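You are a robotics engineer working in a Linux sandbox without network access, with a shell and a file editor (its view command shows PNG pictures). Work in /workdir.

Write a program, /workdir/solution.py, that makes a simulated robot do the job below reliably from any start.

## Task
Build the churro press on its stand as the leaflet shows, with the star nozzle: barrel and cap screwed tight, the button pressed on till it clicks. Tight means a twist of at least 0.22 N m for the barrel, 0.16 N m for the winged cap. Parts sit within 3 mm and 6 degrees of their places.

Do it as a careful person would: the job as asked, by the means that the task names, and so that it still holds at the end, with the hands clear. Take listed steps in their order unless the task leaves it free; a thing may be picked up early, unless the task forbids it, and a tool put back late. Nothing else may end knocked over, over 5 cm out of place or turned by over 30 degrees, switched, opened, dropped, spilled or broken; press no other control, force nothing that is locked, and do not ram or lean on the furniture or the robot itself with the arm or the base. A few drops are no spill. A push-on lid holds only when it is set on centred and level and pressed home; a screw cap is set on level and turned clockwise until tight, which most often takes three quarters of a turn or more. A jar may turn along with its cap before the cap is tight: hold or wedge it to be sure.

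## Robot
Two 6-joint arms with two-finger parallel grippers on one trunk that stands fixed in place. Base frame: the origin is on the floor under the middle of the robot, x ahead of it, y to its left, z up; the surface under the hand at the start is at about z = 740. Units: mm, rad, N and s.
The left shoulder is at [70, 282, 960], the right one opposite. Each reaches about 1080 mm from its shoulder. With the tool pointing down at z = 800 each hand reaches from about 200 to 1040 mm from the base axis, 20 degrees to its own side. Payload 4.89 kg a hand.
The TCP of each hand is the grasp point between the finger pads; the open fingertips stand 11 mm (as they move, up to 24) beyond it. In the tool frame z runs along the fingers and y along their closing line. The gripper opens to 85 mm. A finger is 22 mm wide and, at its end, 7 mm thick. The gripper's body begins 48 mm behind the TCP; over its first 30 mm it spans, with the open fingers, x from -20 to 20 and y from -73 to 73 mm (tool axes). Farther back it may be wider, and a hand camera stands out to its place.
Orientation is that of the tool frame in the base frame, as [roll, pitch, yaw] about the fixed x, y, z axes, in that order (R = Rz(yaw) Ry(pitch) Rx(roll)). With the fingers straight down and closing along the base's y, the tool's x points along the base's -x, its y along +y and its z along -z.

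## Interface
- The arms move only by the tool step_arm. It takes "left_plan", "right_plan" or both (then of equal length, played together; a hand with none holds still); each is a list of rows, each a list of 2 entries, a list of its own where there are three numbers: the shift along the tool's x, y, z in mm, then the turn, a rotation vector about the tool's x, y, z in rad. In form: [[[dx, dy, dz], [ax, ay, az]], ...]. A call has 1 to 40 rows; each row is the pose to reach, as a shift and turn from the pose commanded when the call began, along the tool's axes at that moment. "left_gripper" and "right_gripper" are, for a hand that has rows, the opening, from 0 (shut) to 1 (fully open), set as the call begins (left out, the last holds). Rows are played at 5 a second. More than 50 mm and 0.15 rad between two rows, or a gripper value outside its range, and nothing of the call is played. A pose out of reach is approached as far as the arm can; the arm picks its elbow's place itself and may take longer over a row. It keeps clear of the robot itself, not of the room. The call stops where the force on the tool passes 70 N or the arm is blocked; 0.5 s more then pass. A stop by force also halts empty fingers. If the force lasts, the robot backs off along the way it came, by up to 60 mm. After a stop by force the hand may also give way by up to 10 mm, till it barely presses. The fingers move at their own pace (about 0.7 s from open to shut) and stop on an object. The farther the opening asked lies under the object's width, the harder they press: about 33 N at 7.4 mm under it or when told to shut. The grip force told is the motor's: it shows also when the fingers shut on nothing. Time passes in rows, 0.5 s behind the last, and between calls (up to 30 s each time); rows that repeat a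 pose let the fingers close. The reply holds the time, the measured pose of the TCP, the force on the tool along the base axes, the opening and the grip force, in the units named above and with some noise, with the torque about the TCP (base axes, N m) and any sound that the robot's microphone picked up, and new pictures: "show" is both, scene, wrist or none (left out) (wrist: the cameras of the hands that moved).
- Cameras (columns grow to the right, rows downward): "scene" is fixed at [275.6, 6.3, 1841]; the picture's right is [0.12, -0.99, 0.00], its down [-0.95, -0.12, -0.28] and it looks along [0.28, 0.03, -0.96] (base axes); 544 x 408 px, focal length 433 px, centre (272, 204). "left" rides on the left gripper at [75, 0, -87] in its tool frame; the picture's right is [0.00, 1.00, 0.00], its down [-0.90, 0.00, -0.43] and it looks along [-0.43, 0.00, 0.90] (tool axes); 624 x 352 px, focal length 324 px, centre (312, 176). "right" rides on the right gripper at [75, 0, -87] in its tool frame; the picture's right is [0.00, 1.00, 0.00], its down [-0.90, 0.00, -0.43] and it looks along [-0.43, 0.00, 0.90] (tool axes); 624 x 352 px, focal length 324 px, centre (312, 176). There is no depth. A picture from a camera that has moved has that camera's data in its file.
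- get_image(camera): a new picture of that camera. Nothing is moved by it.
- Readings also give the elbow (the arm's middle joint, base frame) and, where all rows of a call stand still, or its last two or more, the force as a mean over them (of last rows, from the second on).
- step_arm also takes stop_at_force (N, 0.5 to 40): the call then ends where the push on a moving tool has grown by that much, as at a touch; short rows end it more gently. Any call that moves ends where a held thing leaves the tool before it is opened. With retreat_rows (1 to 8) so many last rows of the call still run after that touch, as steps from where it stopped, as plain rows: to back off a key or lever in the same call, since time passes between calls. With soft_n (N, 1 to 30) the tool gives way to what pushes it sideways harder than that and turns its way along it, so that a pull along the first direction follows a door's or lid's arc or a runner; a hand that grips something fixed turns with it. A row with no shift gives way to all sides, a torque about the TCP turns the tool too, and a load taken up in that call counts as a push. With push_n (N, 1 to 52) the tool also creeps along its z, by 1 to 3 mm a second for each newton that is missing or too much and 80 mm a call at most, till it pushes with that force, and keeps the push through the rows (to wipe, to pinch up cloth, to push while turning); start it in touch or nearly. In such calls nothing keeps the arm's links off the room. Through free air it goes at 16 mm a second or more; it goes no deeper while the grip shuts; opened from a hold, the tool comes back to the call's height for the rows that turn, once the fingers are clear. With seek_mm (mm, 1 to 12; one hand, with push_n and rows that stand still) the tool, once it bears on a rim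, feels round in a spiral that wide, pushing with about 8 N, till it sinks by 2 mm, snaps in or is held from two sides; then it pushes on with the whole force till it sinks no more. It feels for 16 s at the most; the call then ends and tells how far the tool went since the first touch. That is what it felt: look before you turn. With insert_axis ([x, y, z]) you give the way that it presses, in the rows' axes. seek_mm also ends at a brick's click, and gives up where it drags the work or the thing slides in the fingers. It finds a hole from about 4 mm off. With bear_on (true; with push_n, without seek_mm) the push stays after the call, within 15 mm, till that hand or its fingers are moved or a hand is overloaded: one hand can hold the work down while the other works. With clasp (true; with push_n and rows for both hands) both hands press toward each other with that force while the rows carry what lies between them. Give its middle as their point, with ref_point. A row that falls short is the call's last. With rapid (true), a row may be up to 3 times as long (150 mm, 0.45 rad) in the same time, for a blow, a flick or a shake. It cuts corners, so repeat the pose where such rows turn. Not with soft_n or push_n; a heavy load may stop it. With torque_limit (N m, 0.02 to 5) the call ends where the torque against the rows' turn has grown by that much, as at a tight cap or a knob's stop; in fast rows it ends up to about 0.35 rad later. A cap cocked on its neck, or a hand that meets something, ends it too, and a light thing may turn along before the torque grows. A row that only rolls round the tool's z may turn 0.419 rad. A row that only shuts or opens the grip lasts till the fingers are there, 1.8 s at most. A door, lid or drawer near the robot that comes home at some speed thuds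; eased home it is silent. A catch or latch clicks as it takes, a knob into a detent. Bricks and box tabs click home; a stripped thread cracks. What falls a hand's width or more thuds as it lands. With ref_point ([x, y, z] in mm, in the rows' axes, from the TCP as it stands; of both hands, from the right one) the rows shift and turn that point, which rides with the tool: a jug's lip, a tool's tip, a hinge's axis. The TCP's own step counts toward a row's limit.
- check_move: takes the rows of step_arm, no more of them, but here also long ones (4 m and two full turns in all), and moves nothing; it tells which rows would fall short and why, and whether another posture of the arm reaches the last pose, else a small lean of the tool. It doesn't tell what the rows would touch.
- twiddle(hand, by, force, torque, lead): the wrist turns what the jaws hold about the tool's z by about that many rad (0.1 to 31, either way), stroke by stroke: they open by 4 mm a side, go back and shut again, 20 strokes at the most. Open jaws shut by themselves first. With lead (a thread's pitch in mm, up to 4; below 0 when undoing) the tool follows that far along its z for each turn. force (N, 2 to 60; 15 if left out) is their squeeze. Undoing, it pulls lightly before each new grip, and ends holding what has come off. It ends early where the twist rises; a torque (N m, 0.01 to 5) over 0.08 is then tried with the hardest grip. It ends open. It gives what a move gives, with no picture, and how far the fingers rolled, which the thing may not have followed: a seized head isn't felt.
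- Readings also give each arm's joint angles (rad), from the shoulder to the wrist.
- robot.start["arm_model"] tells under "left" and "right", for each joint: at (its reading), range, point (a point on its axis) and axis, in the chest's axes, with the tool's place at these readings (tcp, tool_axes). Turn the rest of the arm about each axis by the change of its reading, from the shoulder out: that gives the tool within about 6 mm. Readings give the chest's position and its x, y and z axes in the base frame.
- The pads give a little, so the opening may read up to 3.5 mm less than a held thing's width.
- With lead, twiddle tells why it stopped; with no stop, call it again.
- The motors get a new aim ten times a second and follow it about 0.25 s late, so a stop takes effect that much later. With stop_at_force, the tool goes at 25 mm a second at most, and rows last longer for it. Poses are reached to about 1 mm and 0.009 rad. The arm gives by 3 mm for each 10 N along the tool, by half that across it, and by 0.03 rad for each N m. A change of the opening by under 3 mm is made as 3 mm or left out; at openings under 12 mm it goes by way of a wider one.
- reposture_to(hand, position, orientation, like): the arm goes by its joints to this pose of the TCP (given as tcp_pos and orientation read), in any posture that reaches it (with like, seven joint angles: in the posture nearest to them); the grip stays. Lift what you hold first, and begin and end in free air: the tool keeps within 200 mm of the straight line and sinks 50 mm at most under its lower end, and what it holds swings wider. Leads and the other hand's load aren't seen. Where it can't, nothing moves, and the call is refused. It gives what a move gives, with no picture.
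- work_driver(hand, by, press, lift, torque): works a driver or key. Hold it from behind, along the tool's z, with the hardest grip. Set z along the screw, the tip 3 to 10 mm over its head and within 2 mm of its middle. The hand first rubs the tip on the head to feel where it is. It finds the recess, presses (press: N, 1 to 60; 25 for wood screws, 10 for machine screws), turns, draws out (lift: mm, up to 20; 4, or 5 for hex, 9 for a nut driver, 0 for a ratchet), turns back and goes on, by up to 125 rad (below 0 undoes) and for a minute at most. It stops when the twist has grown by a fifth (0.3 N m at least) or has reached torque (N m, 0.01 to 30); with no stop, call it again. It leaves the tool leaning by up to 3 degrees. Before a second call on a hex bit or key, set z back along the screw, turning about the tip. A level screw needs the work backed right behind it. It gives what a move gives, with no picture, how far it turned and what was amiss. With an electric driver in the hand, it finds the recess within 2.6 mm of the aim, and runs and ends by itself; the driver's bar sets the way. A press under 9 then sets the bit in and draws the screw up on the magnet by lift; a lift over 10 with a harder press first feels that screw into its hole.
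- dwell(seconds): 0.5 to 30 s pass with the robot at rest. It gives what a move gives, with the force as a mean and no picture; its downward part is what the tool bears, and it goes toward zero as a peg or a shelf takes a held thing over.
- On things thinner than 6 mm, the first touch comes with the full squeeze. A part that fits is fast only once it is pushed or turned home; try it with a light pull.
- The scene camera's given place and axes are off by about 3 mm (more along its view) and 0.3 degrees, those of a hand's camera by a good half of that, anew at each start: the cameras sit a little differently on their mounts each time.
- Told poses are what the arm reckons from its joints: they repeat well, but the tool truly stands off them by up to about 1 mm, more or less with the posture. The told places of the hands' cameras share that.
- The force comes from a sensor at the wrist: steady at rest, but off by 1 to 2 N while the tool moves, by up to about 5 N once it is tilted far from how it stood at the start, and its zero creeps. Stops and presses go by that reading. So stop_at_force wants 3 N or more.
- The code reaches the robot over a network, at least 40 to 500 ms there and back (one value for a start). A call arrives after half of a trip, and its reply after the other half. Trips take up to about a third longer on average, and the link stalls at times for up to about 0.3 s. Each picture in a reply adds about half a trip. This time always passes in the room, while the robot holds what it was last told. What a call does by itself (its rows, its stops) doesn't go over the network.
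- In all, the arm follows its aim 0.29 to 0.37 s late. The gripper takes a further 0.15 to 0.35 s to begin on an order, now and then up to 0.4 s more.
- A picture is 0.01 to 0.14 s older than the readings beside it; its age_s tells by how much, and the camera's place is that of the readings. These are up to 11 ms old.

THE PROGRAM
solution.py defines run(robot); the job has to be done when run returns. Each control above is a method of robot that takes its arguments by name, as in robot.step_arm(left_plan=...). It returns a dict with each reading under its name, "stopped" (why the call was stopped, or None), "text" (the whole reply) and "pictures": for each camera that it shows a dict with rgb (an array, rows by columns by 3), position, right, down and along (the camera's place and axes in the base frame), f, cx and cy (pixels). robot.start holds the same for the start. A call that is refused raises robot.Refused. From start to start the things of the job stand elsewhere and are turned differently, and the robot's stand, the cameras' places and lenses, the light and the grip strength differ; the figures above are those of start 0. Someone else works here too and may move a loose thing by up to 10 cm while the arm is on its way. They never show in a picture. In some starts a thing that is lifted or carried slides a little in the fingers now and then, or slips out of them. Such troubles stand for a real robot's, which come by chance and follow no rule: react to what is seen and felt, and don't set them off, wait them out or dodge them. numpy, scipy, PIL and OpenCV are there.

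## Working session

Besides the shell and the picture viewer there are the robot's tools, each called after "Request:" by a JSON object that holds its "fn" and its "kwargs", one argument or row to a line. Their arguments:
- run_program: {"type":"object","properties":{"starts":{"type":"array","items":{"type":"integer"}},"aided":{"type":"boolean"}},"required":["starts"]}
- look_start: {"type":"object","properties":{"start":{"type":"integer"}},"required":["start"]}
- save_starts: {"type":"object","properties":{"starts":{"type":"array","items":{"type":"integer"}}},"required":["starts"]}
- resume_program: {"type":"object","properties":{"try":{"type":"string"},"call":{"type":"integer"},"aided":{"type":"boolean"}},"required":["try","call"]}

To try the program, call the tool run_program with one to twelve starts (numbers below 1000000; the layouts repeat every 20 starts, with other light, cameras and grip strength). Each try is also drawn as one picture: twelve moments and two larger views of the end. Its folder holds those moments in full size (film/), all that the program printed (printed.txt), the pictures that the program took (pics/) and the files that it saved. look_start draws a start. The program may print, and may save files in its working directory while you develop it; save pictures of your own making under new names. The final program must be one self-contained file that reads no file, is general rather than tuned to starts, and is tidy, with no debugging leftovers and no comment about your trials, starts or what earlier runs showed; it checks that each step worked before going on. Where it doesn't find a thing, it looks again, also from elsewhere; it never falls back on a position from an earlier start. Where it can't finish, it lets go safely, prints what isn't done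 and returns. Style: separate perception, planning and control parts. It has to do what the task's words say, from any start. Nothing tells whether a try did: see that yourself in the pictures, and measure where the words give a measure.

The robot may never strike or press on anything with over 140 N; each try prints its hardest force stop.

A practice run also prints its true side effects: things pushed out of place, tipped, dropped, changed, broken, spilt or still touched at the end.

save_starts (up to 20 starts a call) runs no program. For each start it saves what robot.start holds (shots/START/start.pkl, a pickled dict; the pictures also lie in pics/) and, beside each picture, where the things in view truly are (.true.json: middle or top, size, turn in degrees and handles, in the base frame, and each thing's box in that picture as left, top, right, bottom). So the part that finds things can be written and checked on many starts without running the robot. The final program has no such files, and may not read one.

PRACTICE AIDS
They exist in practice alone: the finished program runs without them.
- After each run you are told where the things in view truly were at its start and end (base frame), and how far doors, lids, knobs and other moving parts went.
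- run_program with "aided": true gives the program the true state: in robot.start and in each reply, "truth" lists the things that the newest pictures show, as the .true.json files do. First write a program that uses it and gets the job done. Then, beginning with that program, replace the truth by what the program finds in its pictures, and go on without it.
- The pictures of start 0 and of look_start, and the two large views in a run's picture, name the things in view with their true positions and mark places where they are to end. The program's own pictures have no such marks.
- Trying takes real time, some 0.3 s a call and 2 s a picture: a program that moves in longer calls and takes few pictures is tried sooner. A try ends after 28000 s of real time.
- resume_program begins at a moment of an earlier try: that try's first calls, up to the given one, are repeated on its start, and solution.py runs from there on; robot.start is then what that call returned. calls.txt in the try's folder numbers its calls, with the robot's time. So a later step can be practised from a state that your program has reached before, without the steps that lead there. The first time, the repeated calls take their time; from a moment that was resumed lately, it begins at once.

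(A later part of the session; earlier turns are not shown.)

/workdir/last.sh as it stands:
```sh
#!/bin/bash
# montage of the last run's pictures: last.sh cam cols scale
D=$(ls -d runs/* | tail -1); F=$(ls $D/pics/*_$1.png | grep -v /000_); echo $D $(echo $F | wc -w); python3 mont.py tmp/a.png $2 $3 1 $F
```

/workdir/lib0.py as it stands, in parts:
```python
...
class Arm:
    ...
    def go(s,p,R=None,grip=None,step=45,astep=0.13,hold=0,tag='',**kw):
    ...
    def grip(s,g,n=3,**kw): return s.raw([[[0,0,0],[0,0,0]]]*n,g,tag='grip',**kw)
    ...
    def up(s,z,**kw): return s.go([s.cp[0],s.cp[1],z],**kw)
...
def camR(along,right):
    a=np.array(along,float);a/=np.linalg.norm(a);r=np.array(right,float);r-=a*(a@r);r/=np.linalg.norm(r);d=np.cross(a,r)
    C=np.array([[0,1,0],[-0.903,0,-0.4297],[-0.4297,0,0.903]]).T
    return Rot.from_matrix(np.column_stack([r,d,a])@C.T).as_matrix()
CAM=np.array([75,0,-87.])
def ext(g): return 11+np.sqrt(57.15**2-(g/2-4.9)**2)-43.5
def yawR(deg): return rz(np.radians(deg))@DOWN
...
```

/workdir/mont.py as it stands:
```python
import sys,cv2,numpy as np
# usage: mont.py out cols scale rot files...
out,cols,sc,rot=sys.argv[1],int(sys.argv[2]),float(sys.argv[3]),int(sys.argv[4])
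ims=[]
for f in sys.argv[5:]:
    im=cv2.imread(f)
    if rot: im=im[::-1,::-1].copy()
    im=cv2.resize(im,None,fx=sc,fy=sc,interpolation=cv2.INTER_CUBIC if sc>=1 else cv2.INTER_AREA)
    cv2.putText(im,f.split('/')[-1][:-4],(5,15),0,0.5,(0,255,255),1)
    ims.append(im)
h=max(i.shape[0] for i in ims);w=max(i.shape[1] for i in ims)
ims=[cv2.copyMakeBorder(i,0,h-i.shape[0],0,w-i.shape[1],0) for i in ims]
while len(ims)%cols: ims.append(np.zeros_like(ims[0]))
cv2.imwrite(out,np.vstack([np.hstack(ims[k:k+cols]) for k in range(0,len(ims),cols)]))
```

View /workdir/tmp/a.png

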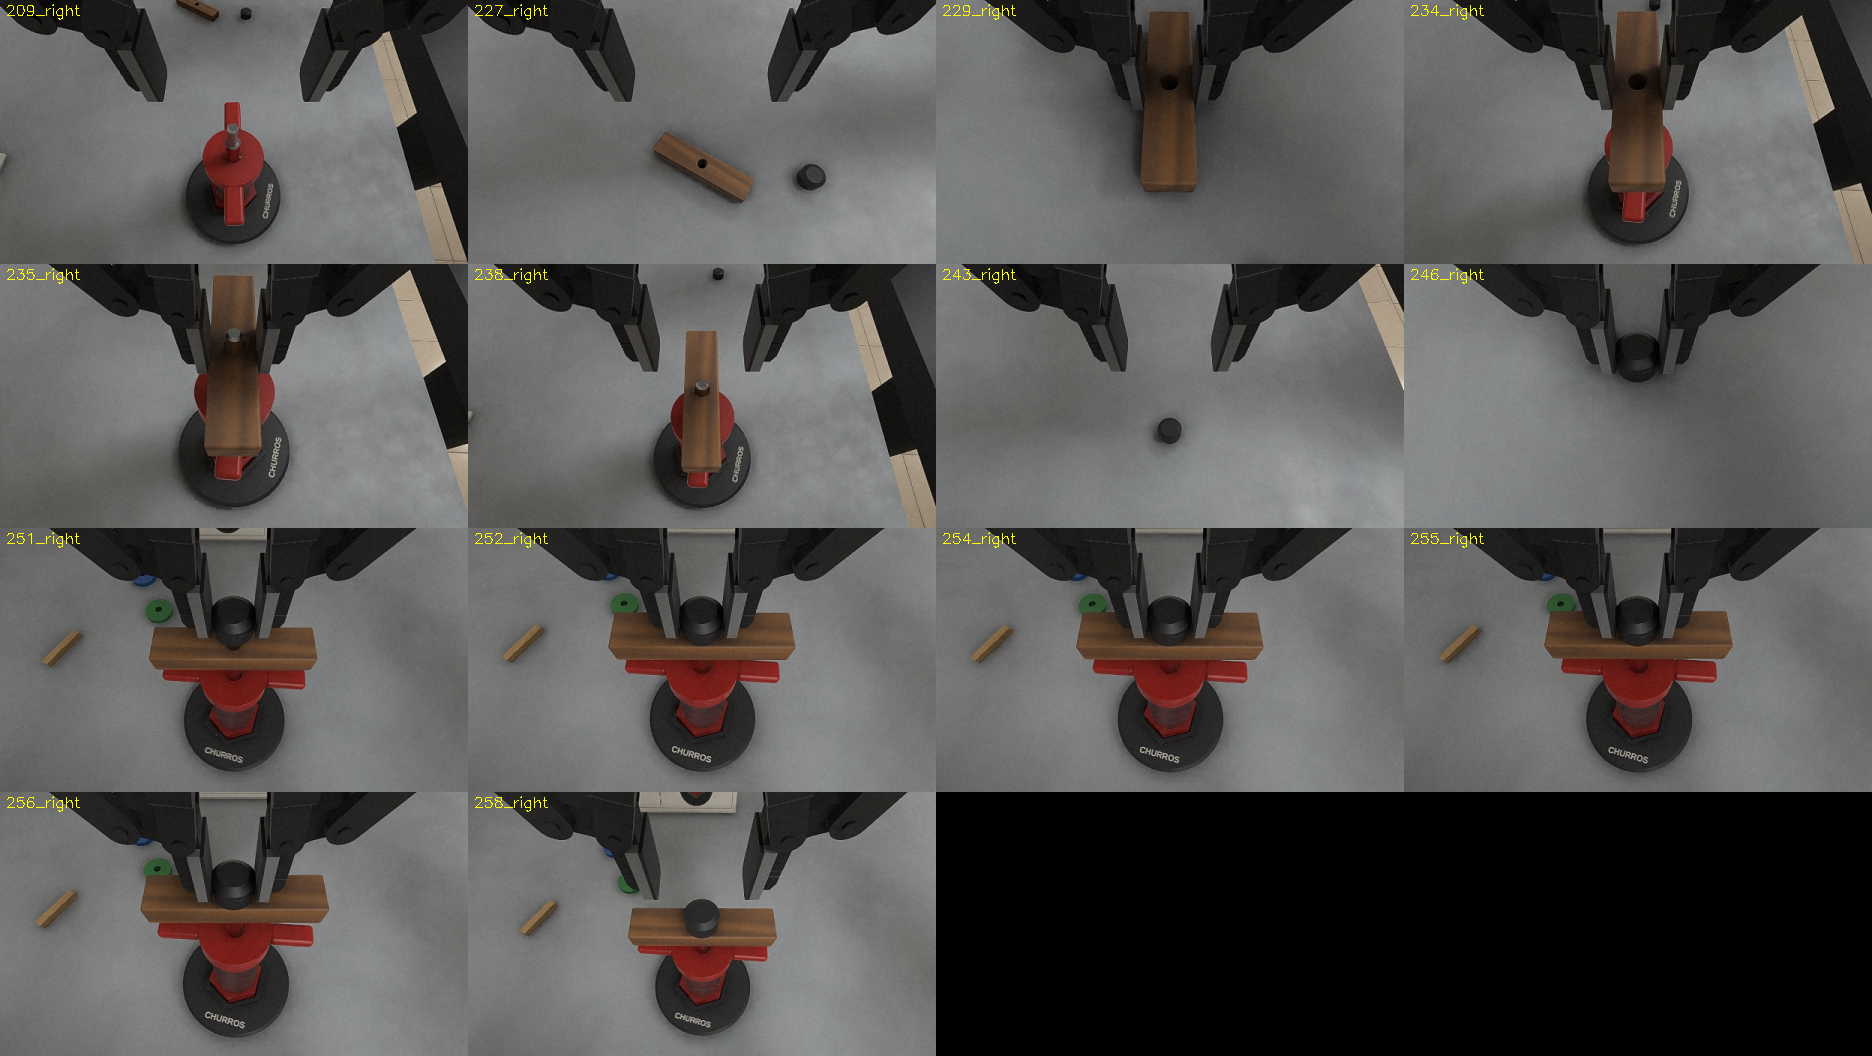

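```bash
cd /workdir
cat > explore.py <<'E'
def run(robot):
    st={'last':robot.start}
    L=Arm(robot,'left',st); A=Arm(robot,'right',st)
    A.up(1100); A.go([450,-60,1100],yawR(0)); A.go([450,-60,900])
    L.up(1100); L.go([450,400,1100],yawR(-90))
    R=camR([0,-1,-0.15],[1,0,0]); L.go(np.array([450,330,1060])-R@CAM,R,show='wrist',tag='side')
    A.go(A.cp,yawR(90),show='wrist'); robot.get_image(camera='left')
    A.go(A.cp,yawR(90),grip=0,hold=5); robot.get_image(camera='left')
    A.go([400,-330,900],yawR(0))
    for g in (85,70,56,46,24,8): A.grip(g,5,show='wrist')
E
cat lib0.py explore.py > solution.py
```

```text
(no output)
```

Request:
{"fn": "run_program", "kwargs": {
  "starts": [0],
  "aided": true
}}

```text
start 0: the program ran to its end; ended at 36 s after 17 calls; force stops 0; side effects: none; picture: runs/015_start0/film.png
truly, at the start (base frame, mm): churro press stand middle [457.0, 86.0, 753.0], turned -74.0 degrees; nozzle ring middle [615.0, 151.0, 754.0], turned 43.0 degrees; star nozzle middle [799.0, 263.0, 745.0], turned -174.0 degrees; white seal middle [594.0, 417.0, 754.0], turned -84.0 degrees; plunger middle [781.0, -221.0, 837.0], turned -64.0 degrees; wooden handle middle [694.0, 170.0, 748.0], turned 80.0 degrees; barrel middle [814.0, -47.0, 764.0], turned -142.0 degrees; winged cap middle [607.0, -256.0, 749.0], turned -64.0 degrees; black button middle [653.0, 61.0, 748.0], turned 1.0 degrees; seal rest middle [594.0, 417.0, 746.0], turned -84.0 degrees; round nozzle middle [670.0, 310.0, 745.0], turned -90.0 degrees; square nozzle middle [750.0, 355.0, 745.0], turned -90.0 degrees
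truly, at the end (base frame, mm): churro press stand middle [457.0, 86.0, 753.0], turned -74.0 degrees; nozzle ring middle [615.0, 151.0, 754.0], turned 43.0 degrees; star nozzle middle [799.0, 263.0, 745.0], turned -174.0 degrees; white seal middle [594.0, 417.0, 754.0], turned -84.0 degrees; plunger middle [781.0, -221.0, 837.0], turned -64.0 degrees; wooden handle middle [694.0, 170.0, 748.0], turned 80.0 degrees; barrel middle [814.0, -47.0, 764.0], turned -142.0 degrees; winged cap middle [607.0, -256.0, 749.0], turned -64.0 degrees; black button middle [653.0, 61.0, 748.0], turned 1.0 degrees; round nozzle middle [670.0, 310.0, 745.0], turned -90.0 degrees
6 l side [ 450.4  216.3 1073.2] y-90 e[ 0.4  0.4 -0.4] F[-2.4  0.1 -0.7] Mz0.32 g85.1/0.1 
10 r grip [ 399.7 -329.9  899.8] y-0 F[0.5 0.2 0.3] Mz0.0 g85.1/0.0 
11 r grip [ 399.7 -329.9  899.8] y-0 F[0.5 0.2 0.3] Mz0.01 g70.5/0.2 
12 r grip [ 399.7 -329.9  899.8] y-0 F[0.5 0.2 0.3] Mz0.0 g56.4/0.1 
13 r grip [ 399.7 -329.9  899.8] y-0 F[0.5 0.2 0.3] Mz0.01 g46.4/0.1 
14 r grip [ 399.7 -329.9  899.8] y-0 F[0.4 0.2 0.3] Mz0.01 g24.3/0.0 
15 r grip [ 399.7 -329.9  899.8] y-0 F[0.5 0.2 0.3] Mz0.01 g8.7/0.0
```

```bash
cd /workdir; ls runs/015_start0/pics | tr '\n' ' '; ./last.sh left 3 1.0; cat runs/015_start0/printed.txt | cut -c1-120
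```

```text
000_left.json 000_left.png 000_right.json 000_right.png 000_scene.json 000_scene.png 007_left.json 007_left.png 009_right.json 009_right.png 010_left.json 010_left.png 013_left.json 013_left.png 015_right.json 015_right.png 017_right.json 017_right.png 018_right.json 018_right.png 019_right.json 019_right.png 021_right.json 021_right.png 022_right.json 022_right.png runs/015_start0 3
6 l side [ 450.4  216.3 1073.2] y-90 e[ 0.4  0.4 -0.4] F[-2.4  0.1 -0.7] Mz0.32 g85.1/0.1 
10 r grip [ 399.7 -329.9  899.8] y-0 F[0.5 0.2 0.3] Mz0.0 g85.1/0.0 
11 r grip [ 399.7 -329.9  899.8] y-0 F[0.5 0.2 0.3] Mz0.01 g70.5/0.2 
12 r grip [ 399.7 -329.9  899.8] y-0 F[0.5 0.2 0.3] Mz0.0 g56.4/0.1 
13 r grip [ 399.7 -329.9  899.8] y-0 F[0.5 0.2 0.3] Mz0.01 g46.4/0.1 
14 r grip [ 399.7 -329.9  899.8] y-0 F[0.4 0.2 0.3] Mz0.01 g24.3/0.0 
15 r grip [ 399.7 -329.9  899.8] y-0 F[0.5 0.2 0.3] Mz0.01 g8.7/0.0 
```

View /workdir/tmp/a.png

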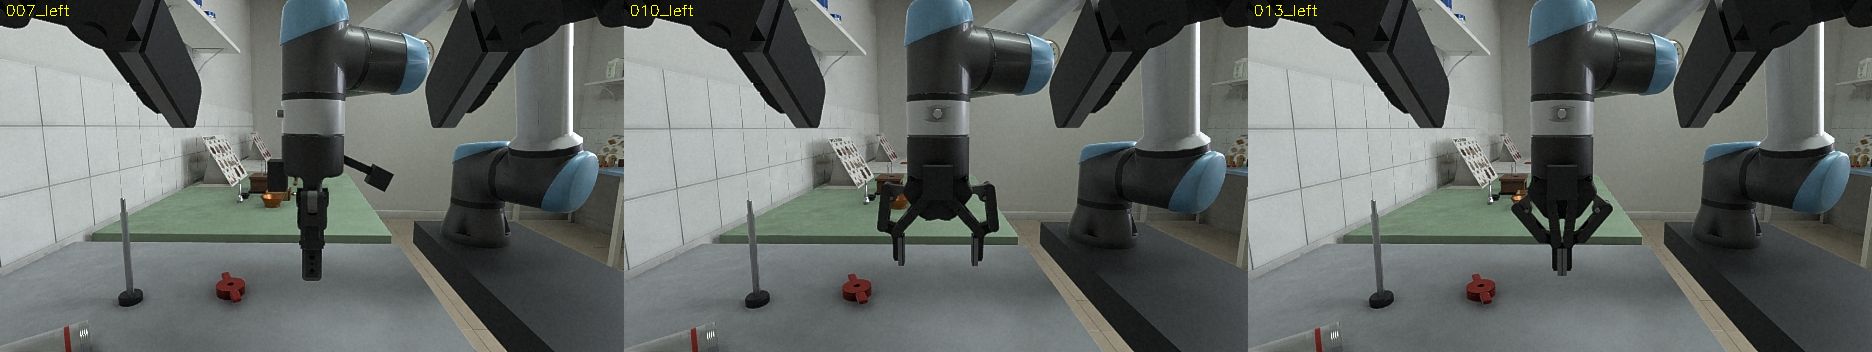

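```bash
cd /workdir; cat > dev.py <<'E'
import json,cv2,numpy as np,glob,os
def load(f):
    d=json.load(open(f.replace('.png','.json')))
    for k in ('position','right','down','along'): d[k]=np.array(d[k],float)
    d['rgb']=cv2.imread(f)[:,:,::-1].copy(); return d
def proj(d,P):
    q=np.asarray(P,float)-d['position']; z=q@d['along']
    return np.stack([d['cx']+d['f']*(q@d['right'])/z,d['cy']+d['f']*(q@d['down'])/z],-1)
E
cat > tmp/g.py <<'E'
import sys; sys.path.insert(0,'.')
from dev import *
ims=[]
for f in ['007','010','013']:
    d=load(f'runs/015_start0/pics/{f}_left.png'); s=2.5
    X,Z=np.meshgrid(np.arange(-110,110,1/s),np.arange(200,-35,-1/s))
    uv=proj(d,np.stack([450+X,-60+0*X,900+Z],-1)).astype(np.float32)
    im=cv2.remap(d['rgb'][:,:,::-1],uv[...,0]-.5,uv[...,1]-.5,cv2.INTER_CUBIC); im=(255*(im/255.)**.6).astype(np.uint8)
    for x in range(-100,101,20): cv2.line(im,(int((x+110)*s),0),(int((x+110)*s),900),(0,255,255),1); cv2.putText(im,str(x),(int((x+110)*s),10),0,.35,(0,0,255))
    for z in range(-20,200,20): cv2.line(im,(0,int((200-z)*s)),(900,int((200-z)*s)),(0,255,255),1); cv2.putText(im,str(z),(0,int((200-z)*s)),0,.35,(0,0,255))
    ims.append(im)
cv2.imwrite('tmp/a.png',np.hstack(ims))
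E
python3 tmp/g.py; P=runs/015_start0/pics; python3 mont.py tmp/b.png 3 1 0 $P/015_right.png $P/017_right.png $P/018_right.png $P/019_right.png $P/021_right.png $P/022_right.png
```

```text
(no output)
```

View /workdir/tmp/a.png

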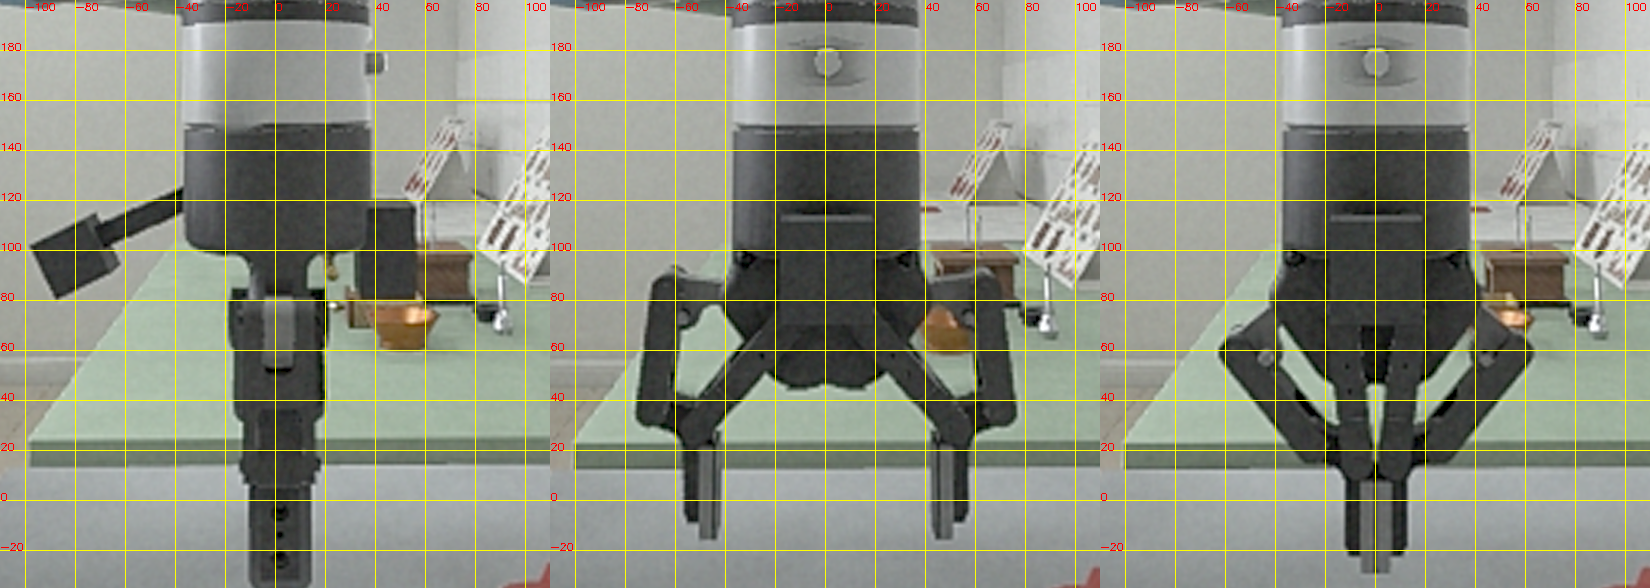

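```bash
mkdir -p /workdir/src && cd /workdir/src && cat > p1_shapes.py <<'E'
"""Build the churro press on its stand, in the order of the leaflet.

Units are mm, rad, N and N m. A pose is a 4 x 4 matrix. The frame of a part has its origin in
the middle of the part's underside and its z pointing up, as the part sits in the finished press.

The file has five sections: shapes, perception, planning, control and the job itself.
"""
from dataclasses import dataclass, field
from itertools import product

import cv2
import numpy as np
from scipy import ndimage
from scipy.spatial.transform import Rotation

# ======================================================================================
# Shapes: poses, solids, and the models of the parts and of the hand
# ======================================================================================

X, Y, Z = np.eye(3)
DEG = np.pi / 180
TABLE_GUESS = 740.0


def unit(v):
    return v / np.maximum(np.linalg.norm(v, axis=-1, keepdims=True), 1e-9)


def wrap(angle, period=2 * np.pi):
    return (angle + period / 2) % period - period / 2


def turn(rotvec):
    """The pose that turns about the origin by a rotation vector."""
    pose = np.eye(4)
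    pose[:3, :3] = cv2.Rodrigues(np.asarray(rotvec, float))[0]
    return pose


def shift(vector):
    pose = np.eye(4)
    pose[:3, 3] = vector
    return pose


def frame(origin, y_axis, z_axis):
    return np.vstack([np.column_stack([np.cross(y_axis, z_axis), y_axis, z_axis, origin]), [0, 0, 0, 1]])


def inverse(pose):
    return np.linalg.inv(pose)


def place(pose, points):
    return np.asarray(points, float) @ pose[:3, :3].T + pose[:3, 3]


def rotvec_of(pose):
    return Rotation.from_matrix(pose[:3, :3]).as_rotvec()


def yaw_of(pose):
    return np.arctan2(pose[1, 0], pose[0, 0])


def tilt_of(pose):
    return np.arccos(np.clip(pose[2, 2], -1, 1))


def upright(position, yaw=0.0):
    return shift(position) @ turn(Z * yaw)


def nudged(pose, step, pivot):
    """The pose shifted by step[:3] and turned by step[3:] about the pivot."""
    return shift(pivot + step[:3]) @ turn(step[3:]) @ shift(-pivot) @ pose


def line_samples(a, b, spacing):
    """Points along a line that keep off its ends, with the line's direction at each."""
    count = max(1, int(np.linalg.norm(b - a) / spacing))
    points = a + np.outer((np.arange(count) + 0.5) / count, b - a)
    return points, np.tile(unit(b - a), (count, 1))


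class Round:
    """A cylinder along z or, with another top radius, a cut cone."""

    def __init__(self, radius, low, high, colour=None, top_radius=None):
        self.radii = (radius, radius if top_radius is None else top_radius)
        self.low, self.high, self.colour = low, high, colour
        self.corners = np.vstack([self.rim(end, 24)[0] for end in (0, 1)])

    def rim(self, end, count):
        a = np.arange(count) * 2 * np.pi / count
        r, z = self.radii[end], (self.low, self.high)[end]
        return (np.column_stack([r * np.cos(a), r * np.sin(a), np.full(count, z)]),
                np.column_stack([-np.sin(a), np.cos(a), np.zeros(count)]))

    def distance(self, p):
        side = np.hypot(p[..., 0], p[..., 1]) - np.interp(p[..., 2], (self.low, self.high), self.radii)
        return side_and_ends(side, p[..., 2], self.low, self.high)

    def edges(self, spacing):
        return [self.rim(end, max(16, int(2 * np.pi * self.radii[end] / spacing))) for end in (0, 1)]

    def outline(self, eye, spacing):
        """The two lines along which the side turns away from an eye."""
        reach, radius = np.hypot(eye[0], eye[1]), self.radii[0]
        if reach < radius + 1 or self.radii[1] != radius:
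            return []
        angles = np.arctan2(eye[1], eye[0]) + np.array([-1, 1]) * np.arccos(radius / reach)
        feet = radius * np.column_stack([np.cos(angles), np.sin(angles), [0, 0]])
        return [line_samples(f + self.low * Z, f + self.high * Z, spacing) for f in feet]


class Prism:
    """A convex, anticlockwise polygon drawn out along z."""

    def __init__(self, polygon, low, high, colour=None):
        self.base = np.column_stack([polygon, np.zeros(len(polygon))])
        self.low, self.high, self.colour = low, high, colour
        self.normals = unit(np.cross(np.roll(self.base, -1, 0) - self.base, Z))
        self.offsets = (self.normals * self.base).sum(1)
        self.corners = np.vstack([self.base + low * Z, self.base + high * Z])

    def distance(self, p):
        return side_and_ends((p @ self.normals.T - self.offsets).max(-1), p[..., 2], self.low, self.high)

    def edges(self, spacing):
        low, high = np.split(self.corners, 2)
        pairs = [*zip(low, np.roll(low, 1, 0)), *zip(high, np.roll(high, 1, 0)), *zip(low, high)]
        return [line_samples(a, b, spacing) for a, b in pairs]

    def outline(self, eye, spacing):
        return []


def side_and_ends(side, z, low, high):
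    ends = np.maximum(low - z, z - high)
    return np.where((side > 0) & (ends > 0), np.hypot(side, ends), np.maximum(side, ends))


def polygon(sides, across_flats, low, high, colour=None, phase=0.0):
    """A regular prism, one flat of which faces along x."""
    a = phase + (np.arange(sides) + 0.5) * 2 * np.pi / sides
    radius = across_flats / 2 / np.cos(np.pi / sides)
    return Prism(radius * np.column_stack([np.cos(a), np.sin(a)]), low, high, colour)


def block(length, width, low, high, colour=None):
    return Prism(np.array([[1, 1], [-1, 1], [-1, -1], [1, -1]]) * [length / 2, width / 2], low, high, colour)


class Part:
    """A rigid thing: solids less holes. `period` is the turn about z after which it looks the
    same (0 for a round thing). `rests` are the poses in which it can lie on a level surface."""

    def __init__(self, name, solids, holes=(), period=0.0, tips=(), spacing=3.0):
        self.name, self.solids, self.holes = name, solids, holes
        self.period, self.spacing = period, spacing
        self.corners = np.vstack([s.corners for s in solids])
        self.middle = (self.corners.min(0) + self.corners.max(0)) / 2
        self.radius = np.linalg.norm(self.corners - self.middle, axis=1).max()
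        self.height = self.corners[:, 2].max()
        self.rests = [shift(-Z * place(turn(t), self.corners)[:, 2].min()) @ turn(t) for t in (np.zeros(3), *tips)]
        self.edge_points, self.edge_directions = self.on_surface(lambda s: s.edges(spacing))

    def on_surface(self, samples_of):
        """Samples of every solid and hole, without those that are buried or cut away."""
        points, directions = [np.empty((0, 3))], [np.empty((0, 3))]
        for shape in (*self.solids, *self.holes):
            rivals = [s for s in (self.holes if shape in self.holes else (*self.solids, *self.holes)) if s is not shape]
            for p, d in samples_of(shape):
                probe = np.column_stack([p[:, :2], np.clip(p[:, 2], shape.low + 0.05, shape.high - 0.05)])
                keep = np.all([s.distance(probe) > -0.01 for s in rivals] + [np.ones(len(p), bool)], 0)
                points.append(p[keep])
                directions.append(d[keep])
        return np.vstack(points), np.vstack(directions)

    def distance(self, p):
        """Signed distance of points in the part's frame from its surface."""
        d = np.min([s.distance(p) for s in self.solids], 0)
        for hole in self.holes:
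            d = np.maximum(d, -hole.distance(p))
        return d

    def edges_from(self, eye):
        """Points and directions of all edges and outlines, hidden or not, for an eye."""
        points, directions = self.on_surface(lambda s: s.outline(eye, self.spacing))
        return np.vstack([self.edge_points, points]), np.vstack([self.edge_directions, directions])


ON_SIDE, OVER = Y * np.pi / 2, Y * np.pi


def nozzle(name, colour, holes, period):
    return Part(name, [Round(23, 0, 10, colour)], holes, period, tips=[ON_SIDE], spacing=2.5)


STAND = Part("stand", [Round(70, 0, 14, "black"), Round(70, 14, 16, "black", 68), polygon(6, 70, 16, 26, "black")],
             [polygon(6, 59, 16, 26)], period=60 * DEG, spacing=4.0)
RING = Part("nozzle ring", [polygon(6, 56, 0, 28, "red")], [Round(24, 4, 28), Round(15, 0, 4)],
            period=60 * DEG, tips=[OVER, ON_SIDE])
STAR = nozzle("star nozzle", "yellow", [polygon(3, 10.5, 0, 10, phase=a) for a in (0, np.pi)], 60 * DEG)
SEAL = Part("seal", [Round(23, 0, 5, "white")], [Round(17.5, 0, 5)])
BARREL = Part("barrel", [Round(23.5, 0, 104, "steel"), Round(23.5, 104, 112, "red"), Round(23.5, 112, 130, "steel")],
              [Round(21, 0, 130)], tips=[ON_SIDE, OVER], spacing=4.0)
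PLUNGER = Part("plunger", [Round(20, 0, 14, "black"), Round(5.5, 14, 168, "steel"), Round(4, 168, 194, "steel")],
               tips=[Y * 95 * DEG])
CAP = Part("winged cap", [Round(27.5, 0, 18, "red"), block(116, 16, 10, 17, "red")],
           [Round(6.6, 12, 18), Round(24, 0, 12)], period=np.pi, tips=[OVER, X * np.pi / 2])
HANDLE = Part("wooden handle", [block(104, 24, 0, 16, "wood")], [Round(4.7, 0, 16)],
              period=np.pi, tips=[X * np.pi / 2])
BUTTON = Part("button", [Round(12, 0, 12, "black"), Round(12, 12, 16, "black", 8)], [Round(4.3, 0, 10)],
              tips=[OVER, ON_SIDE], spacing=1.5)
SEAL_REST = Part("seal rest", [block(68, 12, 0, 12, "wood")], period=np.pi)
ROUND_NOZZLE = nozzle("round nozzle", "green", [Round(6, 0, 10)], 0.0)
SQUARE_NOZZLE = nozzle("square nozzle", "blue", [polygon(4, 11, 0, 10)], 90 * DEG)

# The leaflet is a board that leans back over a flat foot; its frame lies on the board's face.
LEAFLET_LEAN = 35 * DEG
LEAFLET = Part("leaflet", [block(420, 322, -2, 0, "white")], period=2 * np.pi, spacing=8.0)
LEAFLET.rests = [shift([0, 0, 161 * np.cos(LEAFLET_LEAN)]) @ turn(X * (np.pi / 2 - LEAFLET_LEAN))]

PRESS = (STAND, RING, STAR, SEAL, BARREL, PLUNGER, CAP, HANDLE, BUTTON)
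BYSTANDERS = (SEAL_REST, ROUND_NOZZLE, SQUARE_NOZZLE)
# Height of each part's underside over the table in the finished press.
SEAT = {STAND: 0, RING: 16, STAR: 20, SEAL: 30, BARREL: 35, PLUNGER: 35, CAP: 153, HANDLE: 203, BUTTON: 219}

FULL_GAP = 85.0
PALM = 48.0  # the gripper's body begins this far behind the TCP
CAMERA_IN_TOOL = frame([75, 0, -87], np.array([-0.903, 0, -0.4297]), np.array([-0.4297, 0, 0.903]))


def fingertip(gap):
    """How far the fingertips, which move on an arc, stand beyond the TCP."""
    return np.sqrt(57.15 ** 2 - (gap / 2 - 4.9) ** 2) - 32.5


def finger_pieces(gap):
    """Convex pieces of the fingers and their links, each as 8 corners in the tool frame."""
    tip, face = fingertip(gap), gap / 2
    sections = [  # half width along x, then the (y, z) corners
        (11, [(face, tip), (face + 7.5, tip), (face + 7.5, tip - 38), (face, tip - 38)]),
        (11, [(face + 7, tip - 6), (face + 14, tip - 6), (face + 14, tip - 42), (face + 7, tip - 42)]),
        (15, [(face + 1, tip - 38), (face + 32, tip - 42), (face + 32, tip - 56), (face + 1, tip - 52)]),
        (20, [(face + 1, tip - 42), (face + 14, tip - 46), (24, -84), (4, -70)]),
        (9, [(face + 18, tip - 44), (face + 32, tip - 44), (68, tip - 100), (40, tip - 100)])]
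    return [np.array([(x, side * y, z) for x in (-half, half) for y, z in corners])
            for side in (-1, 1) for half, corners in sections]


def body_pieces():
    """The gripper's body and the camera, in the same form as the finger pieces."""
    sections = [((-20, 20), [(-24, -PALM), (24, -PALM), (43, -100), (-43, -100)]),
                ((62, 99), [(-19, -80), (19, -80), (19, -116), (-19, -116)])]
    return [np.array([(x, y, z) for x in xs for y, z in corners]) for xs, corners in sections]
E
cat > p3a_kin.py <<'E'


# ======================================================================================
# Planning: reach, clearance, paths and grasps
# ======================================================================================

class Kinematics:
    """Closed-form model of one arm in its working posture: elbow up, wrist pointing outward."""
    TWIST_LIMIT = 168 * DEG
    STRETCH_MARGIN = 10.0

    def __init__(self, model, chest):
        point, axis = np.array(model["point"]) + chest, np.array(model["axis"])

        def span(a, b):
            return np.linalg.norm(np.cross(point[b] - point[a], axis[1]))

        self.base = point[0]
        self.upper, self.fore = span(1, 3), span(3, 4)
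        self.side_offset = (point[6] - point[0]) @ axis[1]
        self.wrist_offset = abs((point[6] - point[5]) @ axis[5])
        self.tool_length = abs((np.array(model["tcp"]) + chest - point[5]) @ axis[6])

    def wrist(self, position, approach):
        """The wrist's middle, the normal of the arm's plane and the wrist's outward axis."""
        middle = position - self.tool_length * approach
        out = middle - self.base
        radius = np.maximum(np.hypot(out[..., 0], out[..., 1]), abs(self.side_offset) + 1)
        azimuth = np.arctan2(out[..., 1], out[..., 0]) - np.arcsin(self.side_offset / radius)
        normal = np.stack([-np.sin(azimuth), np.cos(azimuth), np.zeros_like(azimuth)], -1)
        return middle, normal, unit(np.cross(approach, normal))

    def twist(self, poses):
        """Angle of the last joint, anticlockwise from behind the tool; 0 with the camera inward."""
        _, _, outward = self.wrist(poses[..., :3, 3], poses[..., :3, 2])
        return np.arctan2((outward * poses[..., :3, 1]).sum(-1) * -1, -(outward * poses[..., :3, 0]).sum(-1))

    def pose(self, position, approach, twist):
        _, _, outward = self.wrist(position, approach)
        ahead = np.cos(twist) * outward + np.sin(twist) * np.cross(outward, approach)
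        return frame(position, np.cross(ahead, approach), approach)

    def joints(self, poses):
        """Places of the elbow and the three wrist joints, and whether each pose is in reach."""
        approach = poses[:, :3, 2]
        third, normal, outward = self.wrist(poses[:, :3, 3], approach)
        second = third - self.wrist_offset * outward
        first = second - self.side_offset * normal
        stretch = np.linalg.norm(first - self.base, axis=1)
        along = unit(first - self.base)
        foot = (self.upper ** 2 - self.fore ** 2 + stretch ** 2) / (2 * stretch)
        rise = np.sqrt(np.maximum(self.upper ** 2 - foot ** 2, 0))
        elbow = self.base + along * foot[:, None] + np.cross(along, normal) * rise[:, None]
        ahead = (np.cross(normal, Z) * (first - self.base)).sum(1)
        reached = ((stretch < self.upper + self.fore - self.STRETCH_MARGIN) & (ahead > 120)
                   & (np.abs((approach * normal).sum(1)) < 0.92) & (np.abs(self.twist(poses)) < self.TWIST_LIMIT))
        return (elbow, first, second, third), reached

    def reaches(self, *poses):
        return self.joints(np.array(poses))[1].all()

    def between(self, start, end, step, angle_step):
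        """Poses from after start to end: a straight line that keeps the last joint in its range."""
        twists = self.twist(start), self.twist(end)
        swing = np.arccos(np.clip(start[:3, 2] @ end[:3, 2], -1, 1))
        count = int(np.ceil(max(np.linalg.norm(end[:3, 3] - start[:3, 3]) / step, swing / angle_step, 1e-6)))
        while True:
            poses = [self.pose(start[:3, 3] * (1 - s) + end[:3, 3] * s, unit(start[:3, 2] * (1 - s) + end[:3, 2] * s),
                               twists[0] * (1 - s) + twists[1] * s) for s in np.arange(count + 1) / count]
            cosine = min((np.trace(a[:3, :3].T @ b[:3, :3]) - 1) / 2 for a, b in zip(poses, poses[1:]))
            excess = np.arccos(np.clip(cosine, -1, 1)) / angle_step
            if excess <= 1:
                return poses[1:]
            count = int(count * excess) + 1
E
cd .. && cat > tmp/k.py <<'E'
import pickle
exec(open('src/p1_shapes.py').read()+open('src/p3a_kin.py').read())
for i in (0,5,6):
  s=pickle.load(open(f'shots/{i}/start.pkl','rb'))
  for side in('left','right'):
    k=Kinematics(s['arm_model'][side],np.array(s['chest position']))
    T=np.eye(4);T[:3,:3]=Rotation.from_euler('xyz',s[side+'_orientation']).as_matrix();T[:3,3]=s[side+'_tcp_pos']
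    j,ok=k.joints(T[None])
    print(k.upper.round(),k.fore.round(),k.side_offset.round(),k.wrist_offset.round(),k.tool_length.round(),k.twist(T).round(3),s[side+'_joint angles'][-1],j[0].round(),s[side+'_elbow'],ok, np.abs(k.pose(T[:3,3],T[:3,2],k.twist(T))-T).max().round(5))
for p in PRESS: print(p.name,len(p.edge_points))
E
python3 tmp/k.py
```

```text
425.0 392.0 -134.0 100.0 242.0 -0.071 -0.07 [[  56.  420. 1385.]] [57.0, 412.8, 1385.0] [ True] 0.0
425.0 392.0 134.0 100.0 242.0 -0.167 0.168 [[ 167. -402. 1371.]] [166.0, -395.1, 1370.9] [ True] 0.0
425.0 392.0 -134.0 100.0 242.0 0.226 0.225 [[ 202.  388. 1359.]] [200.0, 380.9, 1359.0] [ True] 0.0
425.0 392.0 134.0 100.0 242.0 0.167 -0.166 [[ 115. -429. 1381.]] [116.0, -422.0, 1381.0] [ True] 0.0
425.0 392.0 -134.0 100.0 242.0 -0.217 -0.218 [[ 171.  444. 1369.]] [172.0, 437.8, 1370.1] [ True] 0.0
425.0 392.0 134.0 100.0 242.0 -0.143 0.141 [[ 157. -406. 1373.]] [156.0, -399.0, 1373.9] [ True] 0.0
stand 673
nozzle ring 336
star nozzle 186
seal 168
barrel 280
plunger 146
winged cap 354
wooden handle 220
button 219
```

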